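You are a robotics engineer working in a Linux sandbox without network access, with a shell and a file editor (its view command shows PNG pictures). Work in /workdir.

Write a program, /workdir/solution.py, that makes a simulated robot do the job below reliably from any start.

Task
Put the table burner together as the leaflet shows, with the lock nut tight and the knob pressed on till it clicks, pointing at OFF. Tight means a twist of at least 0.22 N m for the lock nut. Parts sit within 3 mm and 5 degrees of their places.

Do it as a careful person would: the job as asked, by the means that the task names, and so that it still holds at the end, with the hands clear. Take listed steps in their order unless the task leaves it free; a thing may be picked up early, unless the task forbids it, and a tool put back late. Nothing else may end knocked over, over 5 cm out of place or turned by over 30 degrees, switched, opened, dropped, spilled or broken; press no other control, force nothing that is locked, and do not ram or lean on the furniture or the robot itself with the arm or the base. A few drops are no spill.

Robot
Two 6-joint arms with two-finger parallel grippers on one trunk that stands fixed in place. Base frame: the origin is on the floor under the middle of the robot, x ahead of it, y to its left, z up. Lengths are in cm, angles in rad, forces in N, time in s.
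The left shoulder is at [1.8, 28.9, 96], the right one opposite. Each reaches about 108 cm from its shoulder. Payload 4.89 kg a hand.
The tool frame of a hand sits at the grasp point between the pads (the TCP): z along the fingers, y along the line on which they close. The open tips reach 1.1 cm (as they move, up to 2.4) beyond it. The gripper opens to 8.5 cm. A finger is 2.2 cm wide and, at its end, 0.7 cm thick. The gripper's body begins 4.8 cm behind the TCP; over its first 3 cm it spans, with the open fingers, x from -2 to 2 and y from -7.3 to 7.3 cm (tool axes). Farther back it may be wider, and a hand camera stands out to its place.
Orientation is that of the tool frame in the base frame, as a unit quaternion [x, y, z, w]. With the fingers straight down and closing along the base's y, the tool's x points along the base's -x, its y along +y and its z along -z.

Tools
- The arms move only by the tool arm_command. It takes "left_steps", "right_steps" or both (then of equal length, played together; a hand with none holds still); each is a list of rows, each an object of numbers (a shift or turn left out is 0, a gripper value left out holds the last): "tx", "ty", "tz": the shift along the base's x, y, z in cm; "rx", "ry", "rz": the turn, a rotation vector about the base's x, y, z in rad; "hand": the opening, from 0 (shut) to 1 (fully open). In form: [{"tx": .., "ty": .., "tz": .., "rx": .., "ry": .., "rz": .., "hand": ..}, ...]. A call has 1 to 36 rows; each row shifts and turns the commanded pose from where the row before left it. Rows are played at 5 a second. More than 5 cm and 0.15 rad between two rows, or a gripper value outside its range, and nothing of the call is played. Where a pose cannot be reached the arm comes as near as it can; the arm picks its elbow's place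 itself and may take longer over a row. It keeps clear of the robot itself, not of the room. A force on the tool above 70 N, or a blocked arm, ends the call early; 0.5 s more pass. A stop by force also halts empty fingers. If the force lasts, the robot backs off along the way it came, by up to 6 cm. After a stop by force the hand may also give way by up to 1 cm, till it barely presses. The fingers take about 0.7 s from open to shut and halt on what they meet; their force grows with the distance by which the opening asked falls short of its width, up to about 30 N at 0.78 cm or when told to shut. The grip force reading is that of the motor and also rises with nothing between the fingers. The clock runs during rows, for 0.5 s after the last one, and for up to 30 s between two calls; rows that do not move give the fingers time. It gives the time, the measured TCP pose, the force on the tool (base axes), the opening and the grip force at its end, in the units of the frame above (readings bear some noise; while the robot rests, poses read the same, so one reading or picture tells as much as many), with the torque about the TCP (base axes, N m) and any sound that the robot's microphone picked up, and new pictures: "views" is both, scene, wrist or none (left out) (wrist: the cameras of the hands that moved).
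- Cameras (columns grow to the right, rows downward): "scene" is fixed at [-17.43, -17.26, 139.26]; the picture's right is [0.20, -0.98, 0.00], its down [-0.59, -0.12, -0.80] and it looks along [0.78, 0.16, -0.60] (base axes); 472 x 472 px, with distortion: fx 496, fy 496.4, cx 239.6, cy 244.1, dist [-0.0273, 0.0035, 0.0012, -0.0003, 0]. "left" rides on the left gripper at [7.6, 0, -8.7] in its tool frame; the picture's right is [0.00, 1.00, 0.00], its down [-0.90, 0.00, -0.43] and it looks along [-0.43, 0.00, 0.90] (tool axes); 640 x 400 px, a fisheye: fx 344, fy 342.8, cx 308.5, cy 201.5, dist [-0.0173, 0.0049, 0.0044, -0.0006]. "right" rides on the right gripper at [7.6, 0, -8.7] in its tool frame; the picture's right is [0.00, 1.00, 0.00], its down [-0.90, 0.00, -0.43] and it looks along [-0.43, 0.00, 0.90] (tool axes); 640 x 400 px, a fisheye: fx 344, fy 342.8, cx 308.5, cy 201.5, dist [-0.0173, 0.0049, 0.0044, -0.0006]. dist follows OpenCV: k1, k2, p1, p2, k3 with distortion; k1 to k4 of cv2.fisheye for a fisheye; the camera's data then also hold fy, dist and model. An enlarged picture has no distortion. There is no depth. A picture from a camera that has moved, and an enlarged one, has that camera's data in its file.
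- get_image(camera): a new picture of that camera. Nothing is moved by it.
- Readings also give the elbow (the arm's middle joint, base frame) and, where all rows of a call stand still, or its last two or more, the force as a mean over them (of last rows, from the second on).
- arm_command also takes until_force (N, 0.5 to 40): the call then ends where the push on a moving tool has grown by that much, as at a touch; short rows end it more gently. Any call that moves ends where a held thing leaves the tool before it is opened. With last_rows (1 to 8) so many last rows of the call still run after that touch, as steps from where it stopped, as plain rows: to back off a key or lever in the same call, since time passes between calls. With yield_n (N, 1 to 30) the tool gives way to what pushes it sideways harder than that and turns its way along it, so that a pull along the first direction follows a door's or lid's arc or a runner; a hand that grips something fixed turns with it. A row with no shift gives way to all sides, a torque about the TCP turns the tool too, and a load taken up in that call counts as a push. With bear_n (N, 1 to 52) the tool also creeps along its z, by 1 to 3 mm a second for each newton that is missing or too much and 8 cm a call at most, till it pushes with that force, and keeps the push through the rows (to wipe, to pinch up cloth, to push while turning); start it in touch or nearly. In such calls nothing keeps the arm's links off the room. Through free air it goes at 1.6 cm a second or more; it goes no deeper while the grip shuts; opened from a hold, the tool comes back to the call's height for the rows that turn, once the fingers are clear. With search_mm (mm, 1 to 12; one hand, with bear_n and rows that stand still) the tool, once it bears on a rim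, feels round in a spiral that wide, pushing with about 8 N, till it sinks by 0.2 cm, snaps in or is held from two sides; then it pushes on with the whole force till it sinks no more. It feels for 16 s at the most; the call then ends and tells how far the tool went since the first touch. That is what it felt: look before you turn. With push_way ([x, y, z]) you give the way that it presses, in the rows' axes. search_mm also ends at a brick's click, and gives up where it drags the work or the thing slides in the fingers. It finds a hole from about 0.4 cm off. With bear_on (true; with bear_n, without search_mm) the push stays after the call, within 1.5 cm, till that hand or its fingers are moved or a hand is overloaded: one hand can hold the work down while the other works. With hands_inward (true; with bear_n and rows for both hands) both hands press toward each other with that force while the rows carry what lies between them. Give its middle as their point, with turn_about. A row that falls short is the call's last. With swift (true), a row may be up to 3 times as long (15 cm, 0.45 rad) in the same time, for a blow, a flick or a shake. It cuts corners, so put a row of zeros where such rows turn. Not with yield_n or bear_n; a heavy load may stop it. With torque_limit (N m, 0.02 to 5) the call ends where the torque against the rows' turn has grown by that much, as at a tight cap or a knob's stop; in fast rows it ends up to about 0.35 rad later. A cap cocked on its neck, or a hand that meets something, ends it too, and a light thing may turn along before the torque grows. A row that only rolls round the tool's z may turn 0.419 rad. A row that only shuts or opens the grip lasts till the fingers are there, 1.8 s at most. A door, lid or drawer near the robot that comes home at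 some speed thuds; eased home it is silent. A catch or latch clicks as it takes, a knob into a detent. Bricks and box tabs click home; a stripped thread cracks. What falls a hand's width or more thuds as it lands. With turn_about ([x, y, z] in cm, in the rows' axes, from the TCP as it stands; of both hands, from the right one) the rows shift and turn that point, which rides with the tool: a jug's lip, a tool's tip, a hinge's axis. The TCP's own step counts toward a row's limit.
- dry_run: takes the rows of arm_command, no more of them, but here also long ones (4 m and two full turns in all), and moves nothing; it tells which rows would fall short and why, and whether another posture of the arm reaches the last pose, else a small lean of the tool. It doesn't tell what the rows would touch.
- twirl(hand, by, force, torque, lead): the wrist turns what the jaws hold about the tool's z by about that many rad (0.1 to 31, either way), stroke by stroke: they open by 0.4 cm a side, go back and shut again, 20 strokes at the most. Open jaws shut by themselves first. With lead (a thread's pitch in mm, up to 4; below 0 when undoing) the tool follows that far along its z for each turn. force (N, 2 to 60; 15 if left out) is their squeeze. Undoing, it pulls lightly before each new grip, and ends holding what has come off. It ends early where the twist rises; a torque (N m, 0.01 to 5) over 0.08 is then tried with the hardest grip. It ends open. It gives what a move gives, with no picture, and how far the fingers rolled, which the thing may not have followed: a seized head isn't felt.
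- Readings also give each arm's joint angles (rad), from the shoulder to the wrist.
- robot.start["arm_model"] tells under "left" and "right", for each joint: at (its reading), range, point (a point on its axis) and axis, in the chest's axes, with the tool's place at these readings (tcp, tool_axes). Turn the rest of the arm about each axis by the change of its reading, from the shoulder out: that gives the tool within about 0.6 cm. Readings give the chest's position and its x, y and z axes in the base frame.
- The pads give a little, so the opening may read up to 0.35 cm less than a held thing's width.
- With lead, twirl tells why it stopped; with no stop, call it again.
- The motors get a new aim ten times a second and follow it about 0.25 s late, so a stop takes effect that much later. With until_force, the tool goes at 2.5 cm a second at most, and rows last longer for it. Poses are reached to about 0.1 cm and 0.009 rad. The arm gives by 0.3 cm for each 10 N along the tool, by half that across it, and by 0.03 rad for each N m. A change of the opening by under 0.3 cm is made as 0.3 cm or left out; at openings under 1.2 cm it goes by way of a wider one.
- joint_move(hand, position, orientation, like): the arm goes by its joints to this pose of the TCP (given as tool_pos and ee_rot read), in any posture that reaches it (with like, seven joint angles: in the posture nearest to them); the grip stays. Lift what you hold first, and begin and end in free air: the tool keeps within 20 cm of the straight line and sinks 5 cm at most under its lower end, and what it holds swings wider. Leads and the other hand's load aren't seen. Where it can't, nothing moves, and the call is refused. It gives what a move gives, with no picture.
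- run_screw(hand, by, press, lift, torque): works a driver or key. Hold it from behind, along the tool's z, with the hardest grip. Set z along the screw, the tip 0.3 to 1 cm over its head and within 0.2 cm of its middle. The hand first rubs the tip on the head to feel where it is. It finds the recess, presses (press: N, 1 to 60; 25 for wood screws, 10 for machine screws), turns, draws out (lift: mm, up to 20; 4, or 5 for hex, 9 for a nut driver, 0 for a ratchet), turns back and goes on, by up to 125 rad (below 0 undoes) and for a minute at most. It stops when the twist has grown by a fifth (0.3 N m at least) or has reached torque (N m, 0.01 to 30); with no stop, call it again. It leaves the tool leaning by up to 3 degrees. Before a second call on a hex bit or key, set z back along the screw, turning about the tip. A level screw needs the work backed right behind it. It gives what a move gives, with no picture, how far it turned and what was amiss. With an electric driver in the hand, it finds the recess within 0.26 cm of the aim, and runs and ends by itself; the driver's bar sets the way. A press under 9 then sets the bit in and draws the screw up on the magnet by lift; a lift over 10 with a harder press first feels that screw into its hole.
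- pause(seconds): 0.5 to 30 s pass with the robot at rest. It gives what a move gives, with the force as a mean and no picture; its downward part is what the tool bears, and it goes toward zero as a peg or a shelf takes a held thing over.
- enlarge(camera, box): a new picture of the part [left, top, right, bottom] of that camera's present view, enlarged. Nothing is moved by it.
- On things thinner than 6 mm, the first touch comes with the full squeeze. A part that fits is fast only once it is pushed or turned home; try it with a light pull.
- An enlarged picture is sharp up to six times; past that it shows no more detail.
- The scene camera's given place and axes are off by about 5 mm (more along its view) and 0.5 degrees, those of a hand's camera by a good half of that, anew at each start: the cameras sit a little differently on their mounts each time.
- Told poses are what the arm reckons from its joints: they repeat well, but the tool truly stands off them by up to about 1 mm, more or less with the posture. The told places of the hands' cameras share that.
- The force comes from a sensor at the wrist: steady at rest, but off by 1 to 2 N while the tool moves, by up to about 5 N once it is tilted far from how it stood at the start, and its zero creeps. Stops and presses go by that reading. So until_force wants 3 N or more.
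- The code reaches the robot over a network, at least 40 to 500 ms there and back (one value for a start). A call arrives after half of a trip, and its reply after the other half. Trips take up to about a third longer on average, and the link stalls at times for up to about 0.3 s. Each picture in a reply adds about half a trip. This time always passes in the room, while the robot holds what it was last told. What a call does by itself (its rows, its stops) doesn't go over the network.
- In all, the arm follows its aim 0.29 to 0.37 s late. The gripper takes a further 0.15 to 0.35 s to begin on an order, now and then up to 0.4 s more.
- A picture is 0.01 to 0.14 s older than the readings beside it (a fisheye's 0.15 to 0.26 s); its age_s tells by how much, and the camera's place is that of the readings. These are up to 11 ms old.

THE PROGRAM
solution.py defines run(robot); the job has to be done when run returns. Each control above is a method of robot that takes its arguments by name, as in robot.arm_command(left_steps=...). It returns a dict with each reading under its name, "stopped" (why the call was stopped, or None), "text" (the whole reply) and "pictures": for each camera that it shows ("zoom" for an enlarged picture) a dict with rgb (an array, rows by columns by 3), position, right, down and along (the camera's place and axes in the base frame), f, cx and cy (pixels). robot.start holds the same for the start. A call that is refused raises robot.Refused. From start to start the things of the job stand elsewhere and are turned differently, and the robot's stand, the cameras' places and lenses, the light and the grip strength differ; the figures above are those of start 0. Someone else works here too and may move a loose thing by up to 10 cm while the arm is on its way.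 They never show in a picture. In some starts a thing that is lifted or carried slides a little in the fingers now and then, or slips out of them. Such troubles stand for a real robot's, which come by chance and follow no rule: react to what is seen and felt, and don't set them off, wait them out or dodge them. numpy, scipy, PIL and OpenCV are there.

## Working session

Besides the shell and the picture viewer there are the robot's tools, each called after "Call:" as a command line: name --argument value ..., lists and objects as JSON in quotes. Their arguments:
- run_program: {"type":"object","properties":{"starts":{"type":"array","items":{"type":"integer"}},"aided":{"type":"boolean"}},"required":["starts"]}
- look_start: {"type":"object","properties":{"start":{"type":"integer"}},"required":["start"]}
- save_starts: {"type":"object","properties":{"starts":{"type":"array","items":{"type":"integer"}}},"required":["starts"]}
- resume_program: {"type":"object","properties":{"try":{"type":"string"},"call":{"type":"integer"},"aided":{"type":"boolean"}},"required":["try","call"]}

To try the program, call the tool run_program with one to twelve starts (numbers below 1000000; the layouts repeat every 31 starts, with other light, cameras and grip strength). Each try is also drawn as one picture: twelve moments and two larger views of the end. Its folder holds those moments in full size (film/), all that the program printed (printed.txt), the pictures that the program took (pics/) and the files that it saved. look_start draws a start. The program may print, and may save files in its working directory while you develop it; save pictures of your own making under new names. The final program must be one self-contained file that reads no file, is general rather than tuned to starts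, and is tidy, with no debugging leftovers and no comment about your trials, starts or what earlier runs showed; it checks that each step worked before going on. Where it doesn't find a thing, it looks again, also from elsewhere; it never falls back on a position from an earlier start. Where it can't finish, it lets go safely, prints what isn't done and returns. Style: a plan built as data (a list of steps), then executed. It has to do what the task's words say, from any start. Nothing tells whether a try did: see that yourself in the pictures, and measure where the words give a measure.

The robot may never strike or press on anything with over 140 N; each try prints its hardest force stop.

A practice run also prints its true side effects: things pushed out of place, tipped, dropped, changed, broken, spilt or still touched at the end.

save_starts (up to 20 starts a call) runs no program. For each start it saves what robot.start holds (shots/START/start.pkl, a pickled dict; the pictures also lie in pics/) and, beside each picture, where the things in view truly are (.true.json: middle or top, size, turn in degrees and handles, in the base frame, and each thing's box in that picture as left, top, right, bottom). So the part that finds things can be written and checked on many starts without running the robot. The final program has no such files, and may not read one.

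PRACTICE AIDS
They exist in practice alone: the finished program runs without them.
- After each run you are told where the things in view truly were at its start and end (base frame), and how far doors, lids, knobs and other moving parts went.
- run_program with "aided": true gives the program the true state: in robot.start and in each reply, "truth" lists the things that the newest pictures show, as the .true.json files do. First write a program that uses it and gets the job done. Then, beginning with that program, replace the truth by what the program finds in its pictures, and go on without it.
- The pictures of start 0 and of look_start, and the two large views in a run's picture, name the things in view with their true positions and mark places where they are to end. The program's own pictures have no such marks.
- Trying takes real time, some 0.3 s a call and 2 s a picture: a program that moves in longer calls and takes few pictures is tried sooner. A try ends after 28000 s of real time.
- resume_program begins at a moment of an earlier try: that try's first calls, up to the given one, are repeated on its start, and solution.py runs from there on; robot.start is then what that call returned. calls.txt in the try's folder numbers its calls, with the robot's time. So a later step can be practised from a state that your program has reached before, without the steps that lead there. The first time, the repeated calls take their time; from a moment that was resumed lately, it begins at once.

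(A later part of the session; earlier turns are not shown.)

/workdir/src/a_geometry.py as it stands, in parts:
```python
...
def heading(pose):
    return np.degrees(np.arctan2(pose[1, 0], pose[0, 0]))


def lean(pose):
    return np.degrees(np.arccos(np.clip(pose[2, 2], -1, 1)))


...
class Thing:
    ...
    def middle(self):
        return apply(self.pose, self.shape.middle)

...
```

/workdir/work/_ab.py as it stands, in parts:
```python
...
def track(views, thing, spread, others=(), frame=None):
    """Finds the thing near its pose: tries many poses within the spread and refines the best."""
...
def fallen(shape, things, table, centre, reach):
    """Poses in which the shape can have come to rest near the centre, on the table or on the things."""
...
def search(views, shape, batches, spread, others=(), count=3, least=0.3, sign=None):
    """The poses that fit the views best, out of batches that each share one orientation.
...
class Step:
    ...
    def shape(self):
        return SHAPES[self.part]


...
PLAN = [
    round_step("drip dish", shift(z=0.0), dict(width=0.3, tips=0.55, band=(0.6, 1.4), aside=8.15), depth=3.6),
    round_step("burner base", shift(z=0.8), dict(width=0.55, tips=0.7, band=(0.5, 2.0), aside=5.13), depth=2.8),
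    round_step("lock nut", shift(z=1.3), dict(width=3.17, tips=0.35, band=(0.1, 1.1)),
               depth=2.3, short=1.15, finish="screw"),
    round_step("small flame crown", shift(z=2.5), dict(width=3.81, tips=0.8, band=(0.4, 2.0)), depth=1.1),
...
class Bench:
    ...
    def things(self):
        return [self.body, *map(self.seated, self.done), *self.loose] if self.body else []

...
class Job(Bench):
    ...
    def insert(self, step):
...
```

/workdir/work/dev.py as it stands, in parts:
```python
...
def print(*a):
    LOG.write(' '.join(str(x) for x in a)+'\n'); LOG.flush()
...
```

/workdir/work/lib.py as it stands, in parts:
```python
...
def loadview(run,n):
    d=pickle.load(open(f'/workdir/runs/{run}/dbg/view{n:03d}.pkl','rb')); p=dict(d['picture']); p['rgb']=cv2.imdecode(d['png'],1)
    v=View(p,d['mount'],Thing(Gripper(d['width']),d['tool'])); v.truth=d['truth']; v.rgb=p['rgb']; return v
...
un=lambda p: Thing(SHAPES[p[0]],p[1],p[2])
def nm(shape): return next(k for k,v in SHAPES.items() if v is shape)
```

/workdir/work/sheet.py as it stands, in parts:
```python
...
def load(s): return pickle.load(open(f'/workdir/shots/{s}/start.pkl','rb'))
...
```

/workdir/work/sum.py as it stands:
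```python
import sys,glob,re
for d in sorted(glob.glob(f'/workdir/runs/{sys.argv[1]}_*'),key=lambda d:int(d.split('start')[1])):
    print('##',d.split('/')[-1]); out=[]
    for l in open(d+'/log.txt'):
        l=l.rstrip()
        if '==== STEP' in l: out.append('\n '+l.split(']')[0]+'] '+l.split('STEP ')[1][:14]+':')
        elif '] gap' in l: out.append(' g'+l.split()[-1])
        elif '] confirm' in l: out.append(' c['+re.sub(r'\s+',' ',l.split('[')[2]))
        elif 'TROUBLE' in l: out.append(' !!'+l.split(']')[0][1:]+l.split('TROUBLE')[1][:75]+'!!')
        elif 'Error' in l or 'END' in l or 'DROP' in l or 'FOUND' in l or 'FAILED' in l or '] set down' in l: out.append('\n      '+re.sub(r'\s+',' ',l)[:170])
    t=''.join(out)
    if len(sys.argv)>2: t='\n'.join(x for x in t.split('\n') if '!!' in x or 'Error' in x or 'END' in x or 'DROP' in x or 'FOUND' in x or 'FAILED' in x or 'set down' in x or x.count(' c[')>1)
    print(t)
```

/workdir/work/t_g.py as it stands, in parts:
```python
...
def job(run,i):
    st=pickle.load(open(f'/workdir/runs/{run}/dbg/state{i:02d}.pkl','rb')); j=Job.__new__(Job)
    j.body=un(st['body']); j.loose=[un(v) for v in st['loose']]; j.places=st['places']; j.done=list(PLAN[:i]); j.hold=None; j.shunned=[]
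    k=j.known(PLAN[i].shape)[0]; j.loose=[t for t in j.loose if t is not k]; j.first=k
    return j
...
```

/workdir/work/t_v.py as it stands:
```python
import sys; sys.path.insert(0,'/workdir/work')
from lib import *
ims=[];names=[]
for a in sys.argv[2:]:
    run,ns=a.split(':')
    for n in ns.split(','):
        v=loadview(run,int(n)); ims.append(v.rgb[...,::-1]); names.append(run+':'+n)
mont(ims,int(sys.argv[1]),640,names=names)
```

```bash
cd /workdir; python3 work/sum.py 022 x | cut -c1-330
```

```text
## 022_start2
      [44 87s] DROP at share 0.35 [ 47.92 -10.44 88.9 ] w 0.00 !!44 87s dropped for a test!!
      [53 103s] FOUND [40.73 -0.35 78.46] lean 29 0.89 ('TRUE', [40.8, -0.3, 78.5], 29) g0.01 c[ 0.06 -0.02 -0.04 0.05 0.02 -0. ] 0.96
      [132 434s] DROP at share 0.76 [56.69 -6.13 88.64] w 0.00 !!132 434s dropped for a test!! c[-0.12 0.04 -0.07 3.08 -0.62 -0. ] 0.21 c[-0.11 -0.11 -0.02 1.34 0.8 -0. ] 0.20
      [147 460s] FOUND [ 61.55 -11.6 82.44] lean 7 0.89 ('TRUE', [61.6, -11.6, 82.4], 7) g0.01 c[ 0.04 -0.03 -0.01 0.07 0.03 -0. ] 0.92
      [267 676s] DROP at share 0.41 [68.63 -2.21 89.78] w 0.00 !!267 676s dropped for a test!!
      [283 707s] FOUND [77.47 -4.05 76.21] lean 54 0.73 ('TRUE', [77.0, -3.9, 75.0], 53) !!283 707s it lies where the hand can't take it!!
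      [299 759s] FOUND [77.49 -4.07 76.22] lean 54 0.70 ('TRUE', [77.0, -3.9, 75.0], 53) !!299 759s it lies where the hand can't take it!!
      [315 815s] FOUND [77.49 -4.06 76.26] lean 55 0.72 ('TRUE', [77.0, -3.9, 75.0], 53) !!315 815s it lies where the hand can't take it!!
      [331 869s] FOUND [77.47 -4.07 76.22] lean 54 0.72 ('TRUE', [77.0, -3.9, 75.0], 53) !!331 869s it lies where the hand can't take it!!
      [363 1040s] FOUND [77.47 -4.07 76.28] lean 54 0.69 ('TRUE', [77.0, -3.9, 75.0], 53) !!363 1040s it lies where the hand can't take it!!
      [379 1096s] FOUND [77.49 -4.06 76.22] lean 54 0.74 ('TRUE', [77.0, -3.9, 75.0], 53) !!379 1096s it lies where the hand can't take it!!
      [411 1287s] FOUND [77.44 -4.04 76.32] lean 54 0.69 ('TRUE', [77.0, -3.9, 75.0], 53) !!411 1287s it lies where the hand can't take it!!
      [427 1341s] FOUND [77.48 -4.06 76.25] lean 54 0.72 ('TRUE', [77.0, -3.9, 75.0], 53) !!427 1341s it lies where the hand can't take it!!
      [443 1397s] FOUND [77.49 -4.08 76.22] lean 54 0.71 ('TRUE', [77.0, -3.9, 75.0], 53) !!443 1397s it lies where the hand can't take it!!
      [444 1426s] FAILED the pan support could not be put on [('pan support-10', [90.1, -9.6, 78.1], 3), ('pan support-5', [89.3, -5.2, 81.1], 3), ('pan support-4', [77.0, -3.9
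      [456 1448s] DROP at share 0.37 [ 71.09 -11.37 88.2 ] w 0.00 !!456 1448s dropped for a test!!
      [488 1598s] FOUND [82.63 -9.18 77.55] lean 39 0.67 ('TRUE', [82.5, -9.2, 76.1], 36) g-0.00 c[ 0.05 -0. -0.1 0.05 3.54 -0.02] 0.80
      [518 1666s] DROP at share 0.23 [80.29 -8.93 86.74] w 0.00 !!518 1666s dropped for a test!!
      [534 1696s] FOUND [ 87.36 -10.27 76.9 ] lean 91 0.73 ('TRUE', [87.1, -11.7, 77.0], 90)
      [541 1736s] set down [ 76.64 -10.59 74.57] 90.00 0.37 -69.88
      [545 1749s] FOUND [ 76.64 -10.59 74.57] lean 90 0.00 ('TRUE', [75.4, -9.6, 74.6], 90) g1.76 g0.00 c[-0.03 0. -0.05 -0.03 2.8 0.12] 0.76
      [576 1809s] DROP at share 0.38 [ 75.96 -16.02 87.74] w 0.00 !!576 1809s dropped for a test!!
      [600 1903s] FOUND [ 80.86 -13.52 76.2 ] lean 53 0.71 ('TRUE', [80.7, -14.0, 75.0], 53) g1.47 g-0.07 c[-0. 0.07 -0.09 0.51 2.57 0.14] 0.84
      [621 1964s] END
## 022_start4
      [67 128s] DROP at share 0.61 [51.97 -3.59 88.71] w 0.00 !!67 128s dropped for a test!!
      [78 146s] FOUND [41.47 -9.29 78.11] lean 42 0.86 ('TRUE', [41.5, -9.3, 78.1], 41) g-0.03 c[ 0.02 0.05 -0.05 0.04 -0.01 -0. ] 0.93
 [97 192s] 2 lock nut: !!101 199s it is not where it was!! g0.88 c[ 0.12 0.01 -0.17 -0.18 -0.79 0. ] 0.89
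      [142 435s] DROP at share 0.55 [ 60.01 -10.09 87.7 ] w 0.00 !!142 435s dropped for a test!!
      [154 454s] FOUND [ 65.91 -14.56 81.74] lean 51 0.80 ('TRUE', [65.8, -14.5, 81.9], 51)
      [161 474s] set down [30.85 1.56 74.94] 0.00 29.31 -40.00
      [165 489s] FOUND [30.85 1.56 74.94] lean 0 0.00 ('TRUE', [31.0, 1.6, 75.0], 0) !!171 500s a move was stopped in row 7 (right hand): the held thing left the tool; th!!
      [176 505s] FOUND [31.12 1.39 74.93] lean 0 0.96 ('TRUE', [31.1, 1.4, 75.0], 0) g0.00 c[ 0.02 0.07 -0.05 0.08 0.02 0. ] 0.96
      [206 561s] DROP at share 0.64 [60.79 -9.31 88.01] w 0.00 !!206 561s dropped for a test!!
      [217 578s] FOUND [ 66.22 -11.46 80.72] lean 0 0.90 ('TRUE', [66.2, -11.5, 80.7], 0) !!221 592s the fingers met something on their way down!!
      [233 610s] FOUND [ 66.25 -11.49 80.72] lean 0 0.90 ('TRUE', [66.2, -11.5, 80.7], 0)
      [240 632s] set down [30.85 1.56 74.69] 0.00 0.42 0.00
      [244 646s] FOUND [30.85 1.56 74.69] lean 0 0.00 ('TRUE', [30.8, 1.7, 74.7], 0) g-0.00 c[ 0.09 0.01 -0.01 0.2 -0.45 0. ] 0.81
      [316 768s] DROP at share 0.59 [ 55.6 -19.86 86.69] w 0.00 !!316 768s dropped for a test!! c[-0.18 -0.06 -0.04 -0.64 -1.56 62. ] 0.09 c[ -0.15 0.14 -0.19 -0.58 6.21 176.45] 0.12
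      [329 790s] FOUND [ 50.06 -19.48 81.07] lean 0 0.93 ('TRUE', [50.0, -19.5, 81.1], 0) g0.97 g0.10 c[-0.06 0.05 0.01 0.04 0. -0.42] 0.94
      [368 869s] DROP at share 0.50 [61.67 2.06 90.85] w 0.00 !!368 869s dropped for a test!!
      [384 900s] FOUND [76.83 4.23 74.47] lean 92 0.78 ('TRUE', [75.3, 4.0, 74.6], 90)
      [391 931s] set down [ 77.26 -10.47 74.54] 90.00 0.23 -70.33
      [395 942s] FOUND [ 77.26 -10.47 74.54] lean 90 0.00 ('TRUE', [76.2, -9.5, 74.6], 90) g1.77 g-0.03 c[-0.08 0.05 -0.03 -0.09 1.55 -0.05] 0.93
      [426 1002s] DROP at share 0.52 [64.79 -8.07 93.33] w 0.00 !!426 1002s dropped for a test!!
      [442 1033s] FOUND [78.28 -3.64 74.44] lean 90 0.85 ('TRUE', [78.4, -5.1, 74.6], 90)
      [449 1070s] set down [30.85 1.56 74.54] 90.00 0.71 -139.22
      [453 1083s] FOUND [30.85 1.56 74.54] lean 90 0.00 ('TRUE', [30.9, 1.5, 74.6], 90) g1.75 g-0.01 c[ 0.03 0.08 -0.09 -0.02 3.37 -0.17] 0.87
      [487 1156s] DROP at share 0.45 [75.17 -2.17 87.93] w 0.00 !!487 1156s dropped for a test!!
      [503 1187s] FOUND [82.48 -7.37 76.41] lean 52 0.73 ('TRUE', [82.1, -7.0, 75.0], 53) g1.63 g-0.09 c[-0.01 0.07 -0.09 0.04 3.07 0.01] 0.83
      [545 1304s] END
## 022_start7
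      [46 95s] DROP at share 0.99 [ 55.57 -13.12 89.23] w 0.00 !!46 95s dropped for a test!! c[ 0.06 0. -0.34 1. 3.13 -0. ] 0.20 c[ 0.17 -0.03 -0.25 0.17 -0.38 -0. ] 0.14
      [59 120s] FOUND [50.55 -3.83 83.31] lean 13 0.95 ('TRUE', [50.5, -3.8, 83.3], 13) g0.08 c[-0.03 -0.02 -0.04 0.09 -0.03 -0. ] 0.95
      [89 189s] DROP at share 0.86 [55.53 0.11 88.74] w 0.00 !!89 189s dropped for a test!! c[ 0.04 0.01 0.7 0.26 -1.5 -0. ] 0.17 c[ 0.06 0.18 0.59 0.97 -0.66 -0. ] 0.13
      [105 219s] FOUND [49.34 -6.56 82.53] lean 8 0.85 ('TRUE', [49.3, -6.6, 82.5], 8) g-0.01 c[ 0.03 0.04 -0.03 -0.03 -0.05 0. ] 0.90
      [184 546s] DROP at share 0.61 [61.85 -8.31 86.71] w 0.00 !!184 546s dropped for a test!!
      [197 568s] FOUND [ 69.23 -16.08 74.75] lean 179 0.80 ('TRUE', [69.2, -16.0, 74.7], 180)
      [204 588s] set down [ 29.71 -17.53 76.11] 90.00 44.92 -80.05
      [208 604s] FOUND [ 29.71 -17.53 76.11] lean 90 0.00 ('TRUE', [29.8, -17.6, 76.1], 90)
      [215 617s] set down [31.13 2. 74.76] 0.00 45.06 60.00 !!216 623s a move was stopped in row 17 (right hand): the held thing left the tool; t!!
      [221 629s] FOUND [26.78 -9.5 74.76] lean 0 0.84 ('TRUE', [26.7, -9.5, 74.7], 0) g-0.03 c[ 0.09 -0.06 -0.03 0.09 -0.5 0. ] 0.78
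      [293 764s] DROP at share 0.98 [ 55.53 -17.79 85.6 ] w 0.00 !!293 764s dropped for a test!! c[-0.09 -0.14 0.19 -1.97 -2.84 54.98] 0.11 c[-0.13 0.18 0.01 -3.03 1.19 0. ] 0.00
      [307 789s] FOUND [ 51.98 -18.5 81.25] lean 0 0.84 ('TRUE', [52.0, -18.5, 81.1], 0) g0.10 c[ 0.04 0.03 0.01 0.02 0. -2.33] 0.89
      [345 866s] DROP at share 0.60 [57.66 3.42 90.71] w 0.00 !!345 866s dropped for a test!!
      [363 900s] FOUND [67.51 9.8 76.46] lean 90 0.75 ('TRUE', [68.0, 8.7, 77.4], 90) !!363 900s it lies where the hand can't take it!!
      [379 961s] FOUND [67.5 9.81 76.42] lean 90 0.76 ('TRUE', [68.0, 8.7, 77.4], 90) !!379 961s it lies where the hand can't take it!!
      [399 1017s] FOUND [67.49 9.81 76.55] lean 89 0.75 ('TRUE', [68.0, 8.7, 77.4], 90) !!399 1017s it lies where the hand can't take it!!
      [417 1075s] FOUND [67.47 9.8 76.45] lean 90 0.77 ('TRUE', [68.0, 8.7, 77.4], 90) !!417 1075s it lies where the hand can't take it!!
      [434 1138s] FOUND [67.48 9.81 76.45] lean 90 0.76 ('TRUE', [68.0, 8.7, 77.4], 90) !!434 1138s it lies where the hand can't take it!!
      [453 1197s] FOUND [67.46 9.79 76.42] lean 90 0.72 ('TRUE', [68.0, 8.7, 77.4], 90) !!453 1197s it lies where the hand can't take it!!
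      [472 1260s] FOUND [67.47 9.79 76.61] lean 89 0.73 ('TRUE', [68.0, 8.7, 77.4], 90) !!472 1260s it lies where the hand can't take it!!
      [489 1321s] FOUND [67.49 9.79 76.45] lean 90 0.75 ('TRUE', [68.0, 8.7, 77.4], 90) !!489 1321s it lies where the hand can't take it!!
      [508 1386s] FOUND [67.52 9.83 76.44] lean 90 0.77 ('TRUE', [68.0, 8.7, 77.4], 90) !!508 1386s it lies where the hand can't take it!!
      [509 1418s] FAILED the pan support could not be put on [('pan support2', [90.8, 2.5, 78.1], 3), ('pan support7', [91.2, 6.9, 81.1], 3), ('pan support9', [68.0, 8.7, 77.4]
      [521 1445s] DROP at share 1.00 [ 48.11 -12.27 90.38] w 0.00 !!521 1445s dropped for a test!! c[ 0.03 -0.14 0.16 -4.67 1.85 -0.2 ] 0.46 c[-0.02 0.13 -0.6 -3.22 3.62 -0.53] 0.42
      [551 1543s] FOUND [52.29 -8.49 85.42] lean 21 0.72 ('TRUE', [52.4, -8.2, 84.0], 22) g-0.09 c[ 0.05 0.01 -0.12 0.15 3.55 -0.07] 0.83
      [581 1610s] DROP at share 0.19 [79.8 -0.36 86.69] w 0.00 !!581 1610s dropped for a test!!
      [608 1715s] FOUND [86.88 -3.5 77.31] lean 47 0.75 ('TRUE', [87.0, -2.5, 76.2], 47)
      [615 1755s] set down [31.13 2. 74.61] 90.00 29.76 39.32
      [619 1771s] FOUND [31.13 2. 74.61] lean 90 0.00 ('TRUE', [30.7, 3.3, 74.6], 90) g0.04 c[-0.03 0.01 -0.04 0.46 2.17 0.13] 0.75
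      [651 1848s] DROP at share 0.61 [ 69.42 -10.87 88.99] w 0.00 !!651 1848s dropped for a test!!
      [678 1951s] FOUND [74.89 -2.71 74.51] lean 90 0.72 ('TRUE', [76.0, -1.9, 74.6], 90)
      [685 1983s] set down [76.63 -7.45 74.61] 90.00 0.33 130.11
      [689 1997s] FOUND [76.63 -7.45 74.61] lean 90 0.00 ('TRUE', [75.2, -6.9, 74.6], 90) g0.06 c[-0.04 0.07 0.01 0.81 1.98 0.13] 0.77
      [710 2049s] END
## 022_start10
      [42 87s] DROP at share 0.31 [47.1 -8.78 88.96] w 0.00 !!42 87s dropped for a test!!
      [51 103s] FOUND [38.7 0.41 77.83] lean 23 0.91 ('TRUE', [38.7, 0.4, 77.8], 23) g0.02 c[0.03 0.02 0. 0.16 0.03 0. ] 0.95
      [102 207s] DROP at share 0.55 [54.56 -4.18 87.9 ] w 0.00 !!102 207s dropped for a test!!
      [113 224s] FOUND [46.31 -8.36 80.67] lean 1 0.84 ('TRUE', [46.3, -8.4, 80.6], 0) g0.88 c[ 0.03 0.01 -0.07 -0.13 -0.3 -0. ] 0.82
      [192 560s] DROP at share 0.49 [63.16 -5.06 91.07] w 0.00 !!192 560s dropped for a test!!
      [201 576s] FOUND [69.86 2.44 78.93] lean 59 0.83 ('TRUE', [69.9, 2.4, 78.9], 58)
      [208 601s] set down [32.71 3.12 75.09] 0.00 42.04 40.00
      [212 616s] FOUND [32.71 3.12 75.09] lean 0 0.00 ('TRUE', [32.7, 3.1, 75.0], 0) g-0.01 c[ 0.01 -0.02 0.02 0.13 -0.03 0. ] 0.88
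      [291 763s] DROP at share 0.98 [49.29 4.02 90.36] w 0.00 !!291 763s dropped for a test!! c[ 0.04 -0.04 0.15 0.15 2.54 -1.07] 0.36 c[-0.07 0.02 -0.67 0.39 5.49 -1.05] 0.36
      [311 798s] FOUND [53.82 0.66 85.46] lean 23 0.72 ('TRUE', [53.9, 0.2, 84.1], 23) g0.08 c[-0.07 0.02 -0.01 0.25 2.22 0.02] 0.86
      [341 882s] DROP at share 0.92 [ 49.72 -10.6 90.83] w 0.00 !!341 882s dropped for a test!! c[ 0.05 -0.03 -0.06 0.32 3.11 -0.74] 0.41 c[-0.11 0.02 -0.54 -2.01 3.48 1.19] 0.33
      [361 918s] FOUND [ 56.55 -11.54 81.55] lean 90 0.73 ('TRUE', [57.4, -10.5, 82.0], 90)
      [368 953s] set down [32.71 3.12 74.64] 90.00 14.84 20.63
      [372 966s] FOUND [32.71 3.12 74.64] lean 90 0.00 ('TRUE', [31.5, 4.0, 74.6], 90) g-0.02 c[ 0.01 -0.01 -0.12 0.25 2.82 0.04] 0.82
      [403 1033s] DROP at share 0.21 [79.45 -5.72 86.86] w 0.00 !!403 1033s dropped for a test!!
      [419 1064s] FOUND [ 87.37 -10.47 77.55] lean 36 0.73 ('TRUE', [87.4, -10.5, 76.1], 36) !!419 1064s it lies where the hand can't take it!!
      [435 1123s] FOUND [ 87.36 -10.44 77.54] lean 35 0.74 ('TRUE', [87.4, -10.5, 76.1], 36) !!439 1154s the fingers met something on their way down!!
      [455 1188s] FOUND [86.44 -9.55 77.57] lean 35 0.75 ('TRUE', [86.5, -9.6, 76.1], 36) !!455 1188s it lies where the hand can't take it!!
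      [471 1250s] FOUND [86.41 -9.54 77.51] lean 34 0.79 ('TRUE', [86.5, -9.6, 76.1], 36) g1.64 g-0.08 c[-0.01 -0.08 -0.03 -0.1 2.66 -0.06] 0.81
      [514 1366s] END
## 022_start17
      [46 98s] DROP at share 0.69 [ 54.79 -13.51 90.13] w 0.00 !!46 98s dropped for a test!!
      [55 116s] FOUND [41.23 -3.58 78.36] lean 28 0.95 ('TRUE', [41.2, -3.5, 78.3], 27) g0.02 c[ 0.07 -0.03 -0.05 0.07 0.04 -0. ] 0.96
      [155 491s] DROP at share 0.90 [57.21 -6.25 88.5 ] w 0.00 !!155 491s dropped for a test!! c[-0.01 0.03 -0.83 0.09 0.39 -0. ] 0.46 c[-0.02 0.01 -0.81 -0.25 0.32 -0. ] 0.45
      [172 522s] FOUND [63.14 -9.94 82.26] lean 26 0.72 ('TRUE', [63.2, -9.8, 82.2], 26) g-0.00 c[-0.01 -0.04 0.01 0.06 -0.48 -0. ] 0.78
      [202 588s] DROP at share 0.70 [59.36 -9.71 91.81] w 0.00 !!202 588s dropped for a test!!
      [212 607s] FOUND [79.6 0.06 76.03] lean 170 0.81 ('TRUE', [79.6, 0.1, 75.9], 171) !!212 607s it lies where the hand can't take it!!
      [221 638s] FOUND [79.6 0.08 76.06] lean 170 0.80 ('TRUE', [79.6, 0.1, 75.9], 171) !!221 638s it lies where the hand can't take it!!
      [230 668s] FOUND [79.61 0.08 76.02] lean 171 0.81 ('TRUE', [79.6, 0.1, 75.9], 171) !!230 668s it lies where the hand can't take it!!
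      [240 700s] FOUND [79.59 0.07 76.04] lean 170 0.81 ('TRUE', [79.6, 0.1, 75.9], 171) !!240 700s it lies where the hand can't take it!!
      [249 730s] FOUND [79.59 0.07 76.06] lean 170 0.81 ('TRUE', [79.6, 0.1, 75.9], 171) !!249 730s it lies where the hand can't take it!!
      [258 760s] FOUND [79.61 0.08 76.04] lean 171 0.81 ('TRUE', [79.6, 0.1, 75.9], 171) !!258 760s it lies where the hand can't take it!!
      [268 791s] FOUND [79.63 0.07 76.01] lean 171 0.82 ('TRUE', [79.6, 0.1, 75.9], 171) !!268 791s it lies where the hand can't take it!!
      [277 822s] FOUND [79.6 0.07 76.03] lean 170 0.80 ('TRUE', [79.6, 0.1, 75.9], 171) !!277 822s it lies where the hand can't take it!!
      [286 852s] FOUND [79.61 0.07 76.01] lean 170 0.82 ('TRUE', [79.6, 0.1, 75.9], 171) !!286 852s it lies where the hand can't take it!!
      [287 866s] FAILED the large flame crown could not be put on [('large flame crown', [79.6, 0.1, 75.9], 171)]
      [288 869s] END
## 022_start26
      [44 85s] DROP at share 0.18 [39.89 -5.2 88.25] w 0.00 !!44 85s dropped for a test!!
      [49 90s] FOUND [32.95 5.87 74.64] lean 0 0.97 ('TRUE', [32.9, 5.7, 74.7], 0) g-0.01 c[ 0. 0.03 -0.05 -0.02 -0.02 -0. ] 0.96
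      [79 147s] DROP at share 0.51 [49.15 -2.43 88.1 ] w 0.00 !!79 147s dropped for a test!!
      [94 169s] FOUND [ 37.02 -10.74 75.82] lean 9 0.86 ('TRUE', [37.0, -10.9, 75.8], 9) g-0.04 c[ 0.04 0.04 -0.03 -0.06 0.01 -0. ] 0.90
      [124 233s] DROP at share 0.27 [49.13 -6.14 86.76] w 0.00 !!124 233s dropped for a test!!
      [128 238s] FOUND [41.46 -6.39 74.58] lean 0 0.86 ('TRUE', [41.4, -6.6, 74.6], 0) g0.85 c[ 0.04 0.01 -0.1 0.26 -0.13 -0. ] 0.86
      [228 579s] DROP at share 0.95 [55.74 0.06 90.2 ] w 0.00 !!228 579s dropped for a test!! c[-0.42 -0.16 0.26 -2.28 2.23 -0. ] 0.35 c[-0.06 -0.17 -0.48 -0.21 0.23 -0. ] 0.39
      [237 592s] FOUND [73.32 -4.19 74.78] lean 0 0.85 ('TRUE', [73.2, -4.3, 74.7], 0) g0.28 c[ 0.04 -0.04 -0.05 -0.02 -0.25 -0. ] 0.83
      [267 648s] DROP at share 0.35 [ 51.2 -18.59 85.29] w 0.00 !!267 648s dropped for a test!!
      [272 653s] FOUND [ 36.81 -25.51 75.1 ] lean 0 0.89 ('TRUE', [36.8, -25.7, 75.1], 0) g0.15 c[ 0.04 0. 0.01 -0.02 0. -0.31] 0.92
      [308 718s] DROP at share 0.16 [77.42 6.03 86.57] w 0.00 !!308 718s dropped for a test!!
      [325 750s] FOUND [89.18 6.16 77.56] lean 37 0.79 ('TRUE', [89.0, 6.0, 76.1], 36) !!325 750s it lies where the hand can't take it!!
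      [341 810s] FOUND [89.16 6.19 77.46] lean 37 0.82 ('TRUE', [89.0, 6.0, 76.1], 36) !!341 810s it lies where the hand can't take it!!
      [358 870s] FOUND [89.16 6.16 77.5 ] lean 37 0.80 ('TRUE', [89.0, 6.0, 76.1], 36) !!358 870s it lies where the hand can't take it!!
      [375 923s] FOUND [89.18 6.18 77.53] lean 37 0.81 ('TRUE', [89.0, 6.0, 76.1], 36) !!375 923s it lies where the hand can't take it!!
      [391 982s] FOUND [89.18 6.19 77.43] lean 36 0.83 ('TRUE', [89.0, 6.0, 76.1], 36) !!391 982s it lies where the hand can't take it!!
      [407 1042s] FOUND [89.17 6.18 77.49] lean 37 0.81 ('TRUE', [89.0, 6.0, 76.1], 36) !!407 1042s it lies where the hand can't take it!!
      [424 1103s] FOUND [89.16 6.19 77.49] lean 37 0.81 ('TRUE', [89.0, 6.0, 76.1], 36) !!424 1103s it lies where the hand can't take it!!
      [441 1163s] FOUND [89.18 6.18 77.49] lean 37 0.80 ('TRUE', [89.0, 6.0, 76.1], 36) !!441 1163s it lies where the hand can't take it!!
      [458 1224s] FOUND [89.17 6.16 77.53] lean 37 0.79 ('TRUE', [89.0, 6.0, 76.1], 36) !!458 1224s it lies where the hand can't take it!!
      [459 1256s] FAILED the pan support could not be put on [('pan support3', [91.6, 2.6, 78.1], 3), ('pan support7', [91.9, 7.0, 81.1], 3), ('pan support6', [89.0, 6.0, 76.1]
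      [492 1317s] DROP at share 0.75 [65.81 2.7 90.54] w 0.00 !!492 1317s dropped for a test!!
      [508 1350s] FOUND [71.58 -6.87 74.55] lean 90 0.73 ('TRUE', [70.1, -6.7, 74.6], 90)
      [515 1393s] set down [75.92 -8.75 74.61] 90.00 1.82 -50.06
      [519 1403s] FOUND [75.92 -8.75 74.61] lean 90 0.00 ('TRUE', [74.3, -8.3, 74.6], 90) g1.71 g-0.10 c[ 0.02 0.11 -0.19 0.08 3.61 0.07] 0.81
      [552 1469s] DROP at share 0.67 [ 68.4 -10.21 89.32] w 0.00 !!552 1469s dropped for a test!!
      [568 1500s] FOUND [76. -2.76 74.54] lean 92 0.77 ('TRUE', [74.5, -2.8, 74.6], 90)
      [575 1526s] set down [75.92 -8.75 74.61] 90.00 0.17 -49.70
      [579 1538s] FOUND [75.92 -8.75 74.61] lean 90 0.00 ('TRUE', [75.6, -7.3, 74.6], 90) g1.72 g0.03 c[-0.05 -0. -0.04 0.25 2. 0.19] 0.81
      [600 1582s] END
```

```bash
cd /workdir; cat > work/t_y.py <<'E'
import sys; sys.path.insert(0,'/workdir/work')
from t_g import *
import re,collections
def case(run,i,lost):
    j=job(run,i); d=pickle.load(open(f'/workdir/runs/{run}/dbg/lost{lost:03d}.pkl','rb'))
    j.loose=[un(t) for t in d['things'][1+i:]]
    return j
def found(run,i,n0,centre):
    """refit from the two views after a lost pickle"""
    fs=sorted(glob.glob(f'/workdir/runs/{run}/dbg/lost*.pkl')); lost=[int(f[-7:-4]) for f in fs if int(f[-7:-4])<n0][-1]
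    j=case(run,i,lost); ns=sorted(int(f[-7:-4]) for f in glob.glob(f'/workdir/runs/{run}/dbg/view*.pkl')); ns=[n for n in ns if n<=n0][-2:]
    views=[loadview(run,n) for n in ns]; shape=PLAN[i].shape; others=j.things()
    spread=np.array([0.6,0.6,0.6,8,8,0 if shape.symmetric else 8])
    g=search(views,shape,fallen(shape,others,j.table,np.array(centre),2.0),spread,others,6,0.4)
    s=max([track(views,x,0.6*spread,others) for x in g[:3]],key=lambda t:t.match)
    return j,s
if __name__=='__main__':
    out={}
    for run,i,n0,c in [('022_start2',8,283,(77.5,-4,74)),('022_start7',8,363,(67.5,9.8,74)),('022_start26',8,325,(89.2,6.2,74)),('022_start10',10,419,(87.4,-10.5,74)),('022_start17',5,212,(79.6,0,74))]:
        j,s=found(run,i,n0,c); print(run,s.middle(),lean(s.pose),heading(s.pose),s.match,[(nm(t.shape),t.middle().round().tolist()) for t in j.loose])
        out[run]=(i,s.pose,[(nm(t.shape),t.pose,1) for t in j.loose])
    pickle.dump(out,open('/workdir/work/stuck.pkl','wb'))
E
python3 work/t_y.py; python3 work/t_v.py 3 022_start2:283 022_start7:363 022_start26:325 022_start10:419 022_start17:212
```

```text
import 2.727200508117676 [384, 2400, 6696, 8160, 7728, 4224, 2784, 8208, 2594, 2594, 2594, 2594]
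022_start2 [77.47 -4.06 76.24] 53.91514241375844 -15.48639409885533 0.7253968508254636 [('block', [89.0, -12.0, 75.0]), ('pan support', [89.0, -10.0, 79.0]), ('pan support', [90.0, -14.0, 79.0]), ('pan support', [91.0, -19.0, 79.0])]
022_start7 [67.48  9.77 76.58] 89.29984925377161 -116.56652223174477 0.7401906361483356 [('block', [89.0, 0.0, 75.0]), ('pan support', [90.0, 2.0, 79.0]), ('pan support', [90.0, -2.0, 79.0]), ('pan support', [89.0, -6.0, 79.0])]
022_start26 [89.18  6.16 77.57] 37.340304835411054 -5.08760920464391 0.7867426417832737 [('block', [90.0, 1.0, 75.0]), ('pan support', [91.0, 3.0, 79.0]), ('pan support', [90.0, -2.0, 79.0]), ('pan support', [90.0, -6.0, 79.0])]
022_start10 [ 87.37 -10.47  77.55] 35.615608684382394 -17.86212335302333 0.7269472756754005 [('block', [89.0, -9.0, 75.0]), ('pan support', [90.0, -16.0, 79.0])]
022_start17 [79.59  0.07 76.03] 170.45054828206872 -0.13799349850065556 0.7883053589651958 [('gas knob', [40.0, -20.0, 75.0]), ('block', [91.0, -10.0, 75.0]), ('enamel ring', [79.0, -9.0, 75.0]), ('pan support', [92.0, -3.0, 79.0]), ('pan support', [91.0, -8.0, 79.0]), ('pan support', [91.0, -12.0, 79.0]), ('pan support', [92.0, -17.0, 79.0])]
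```

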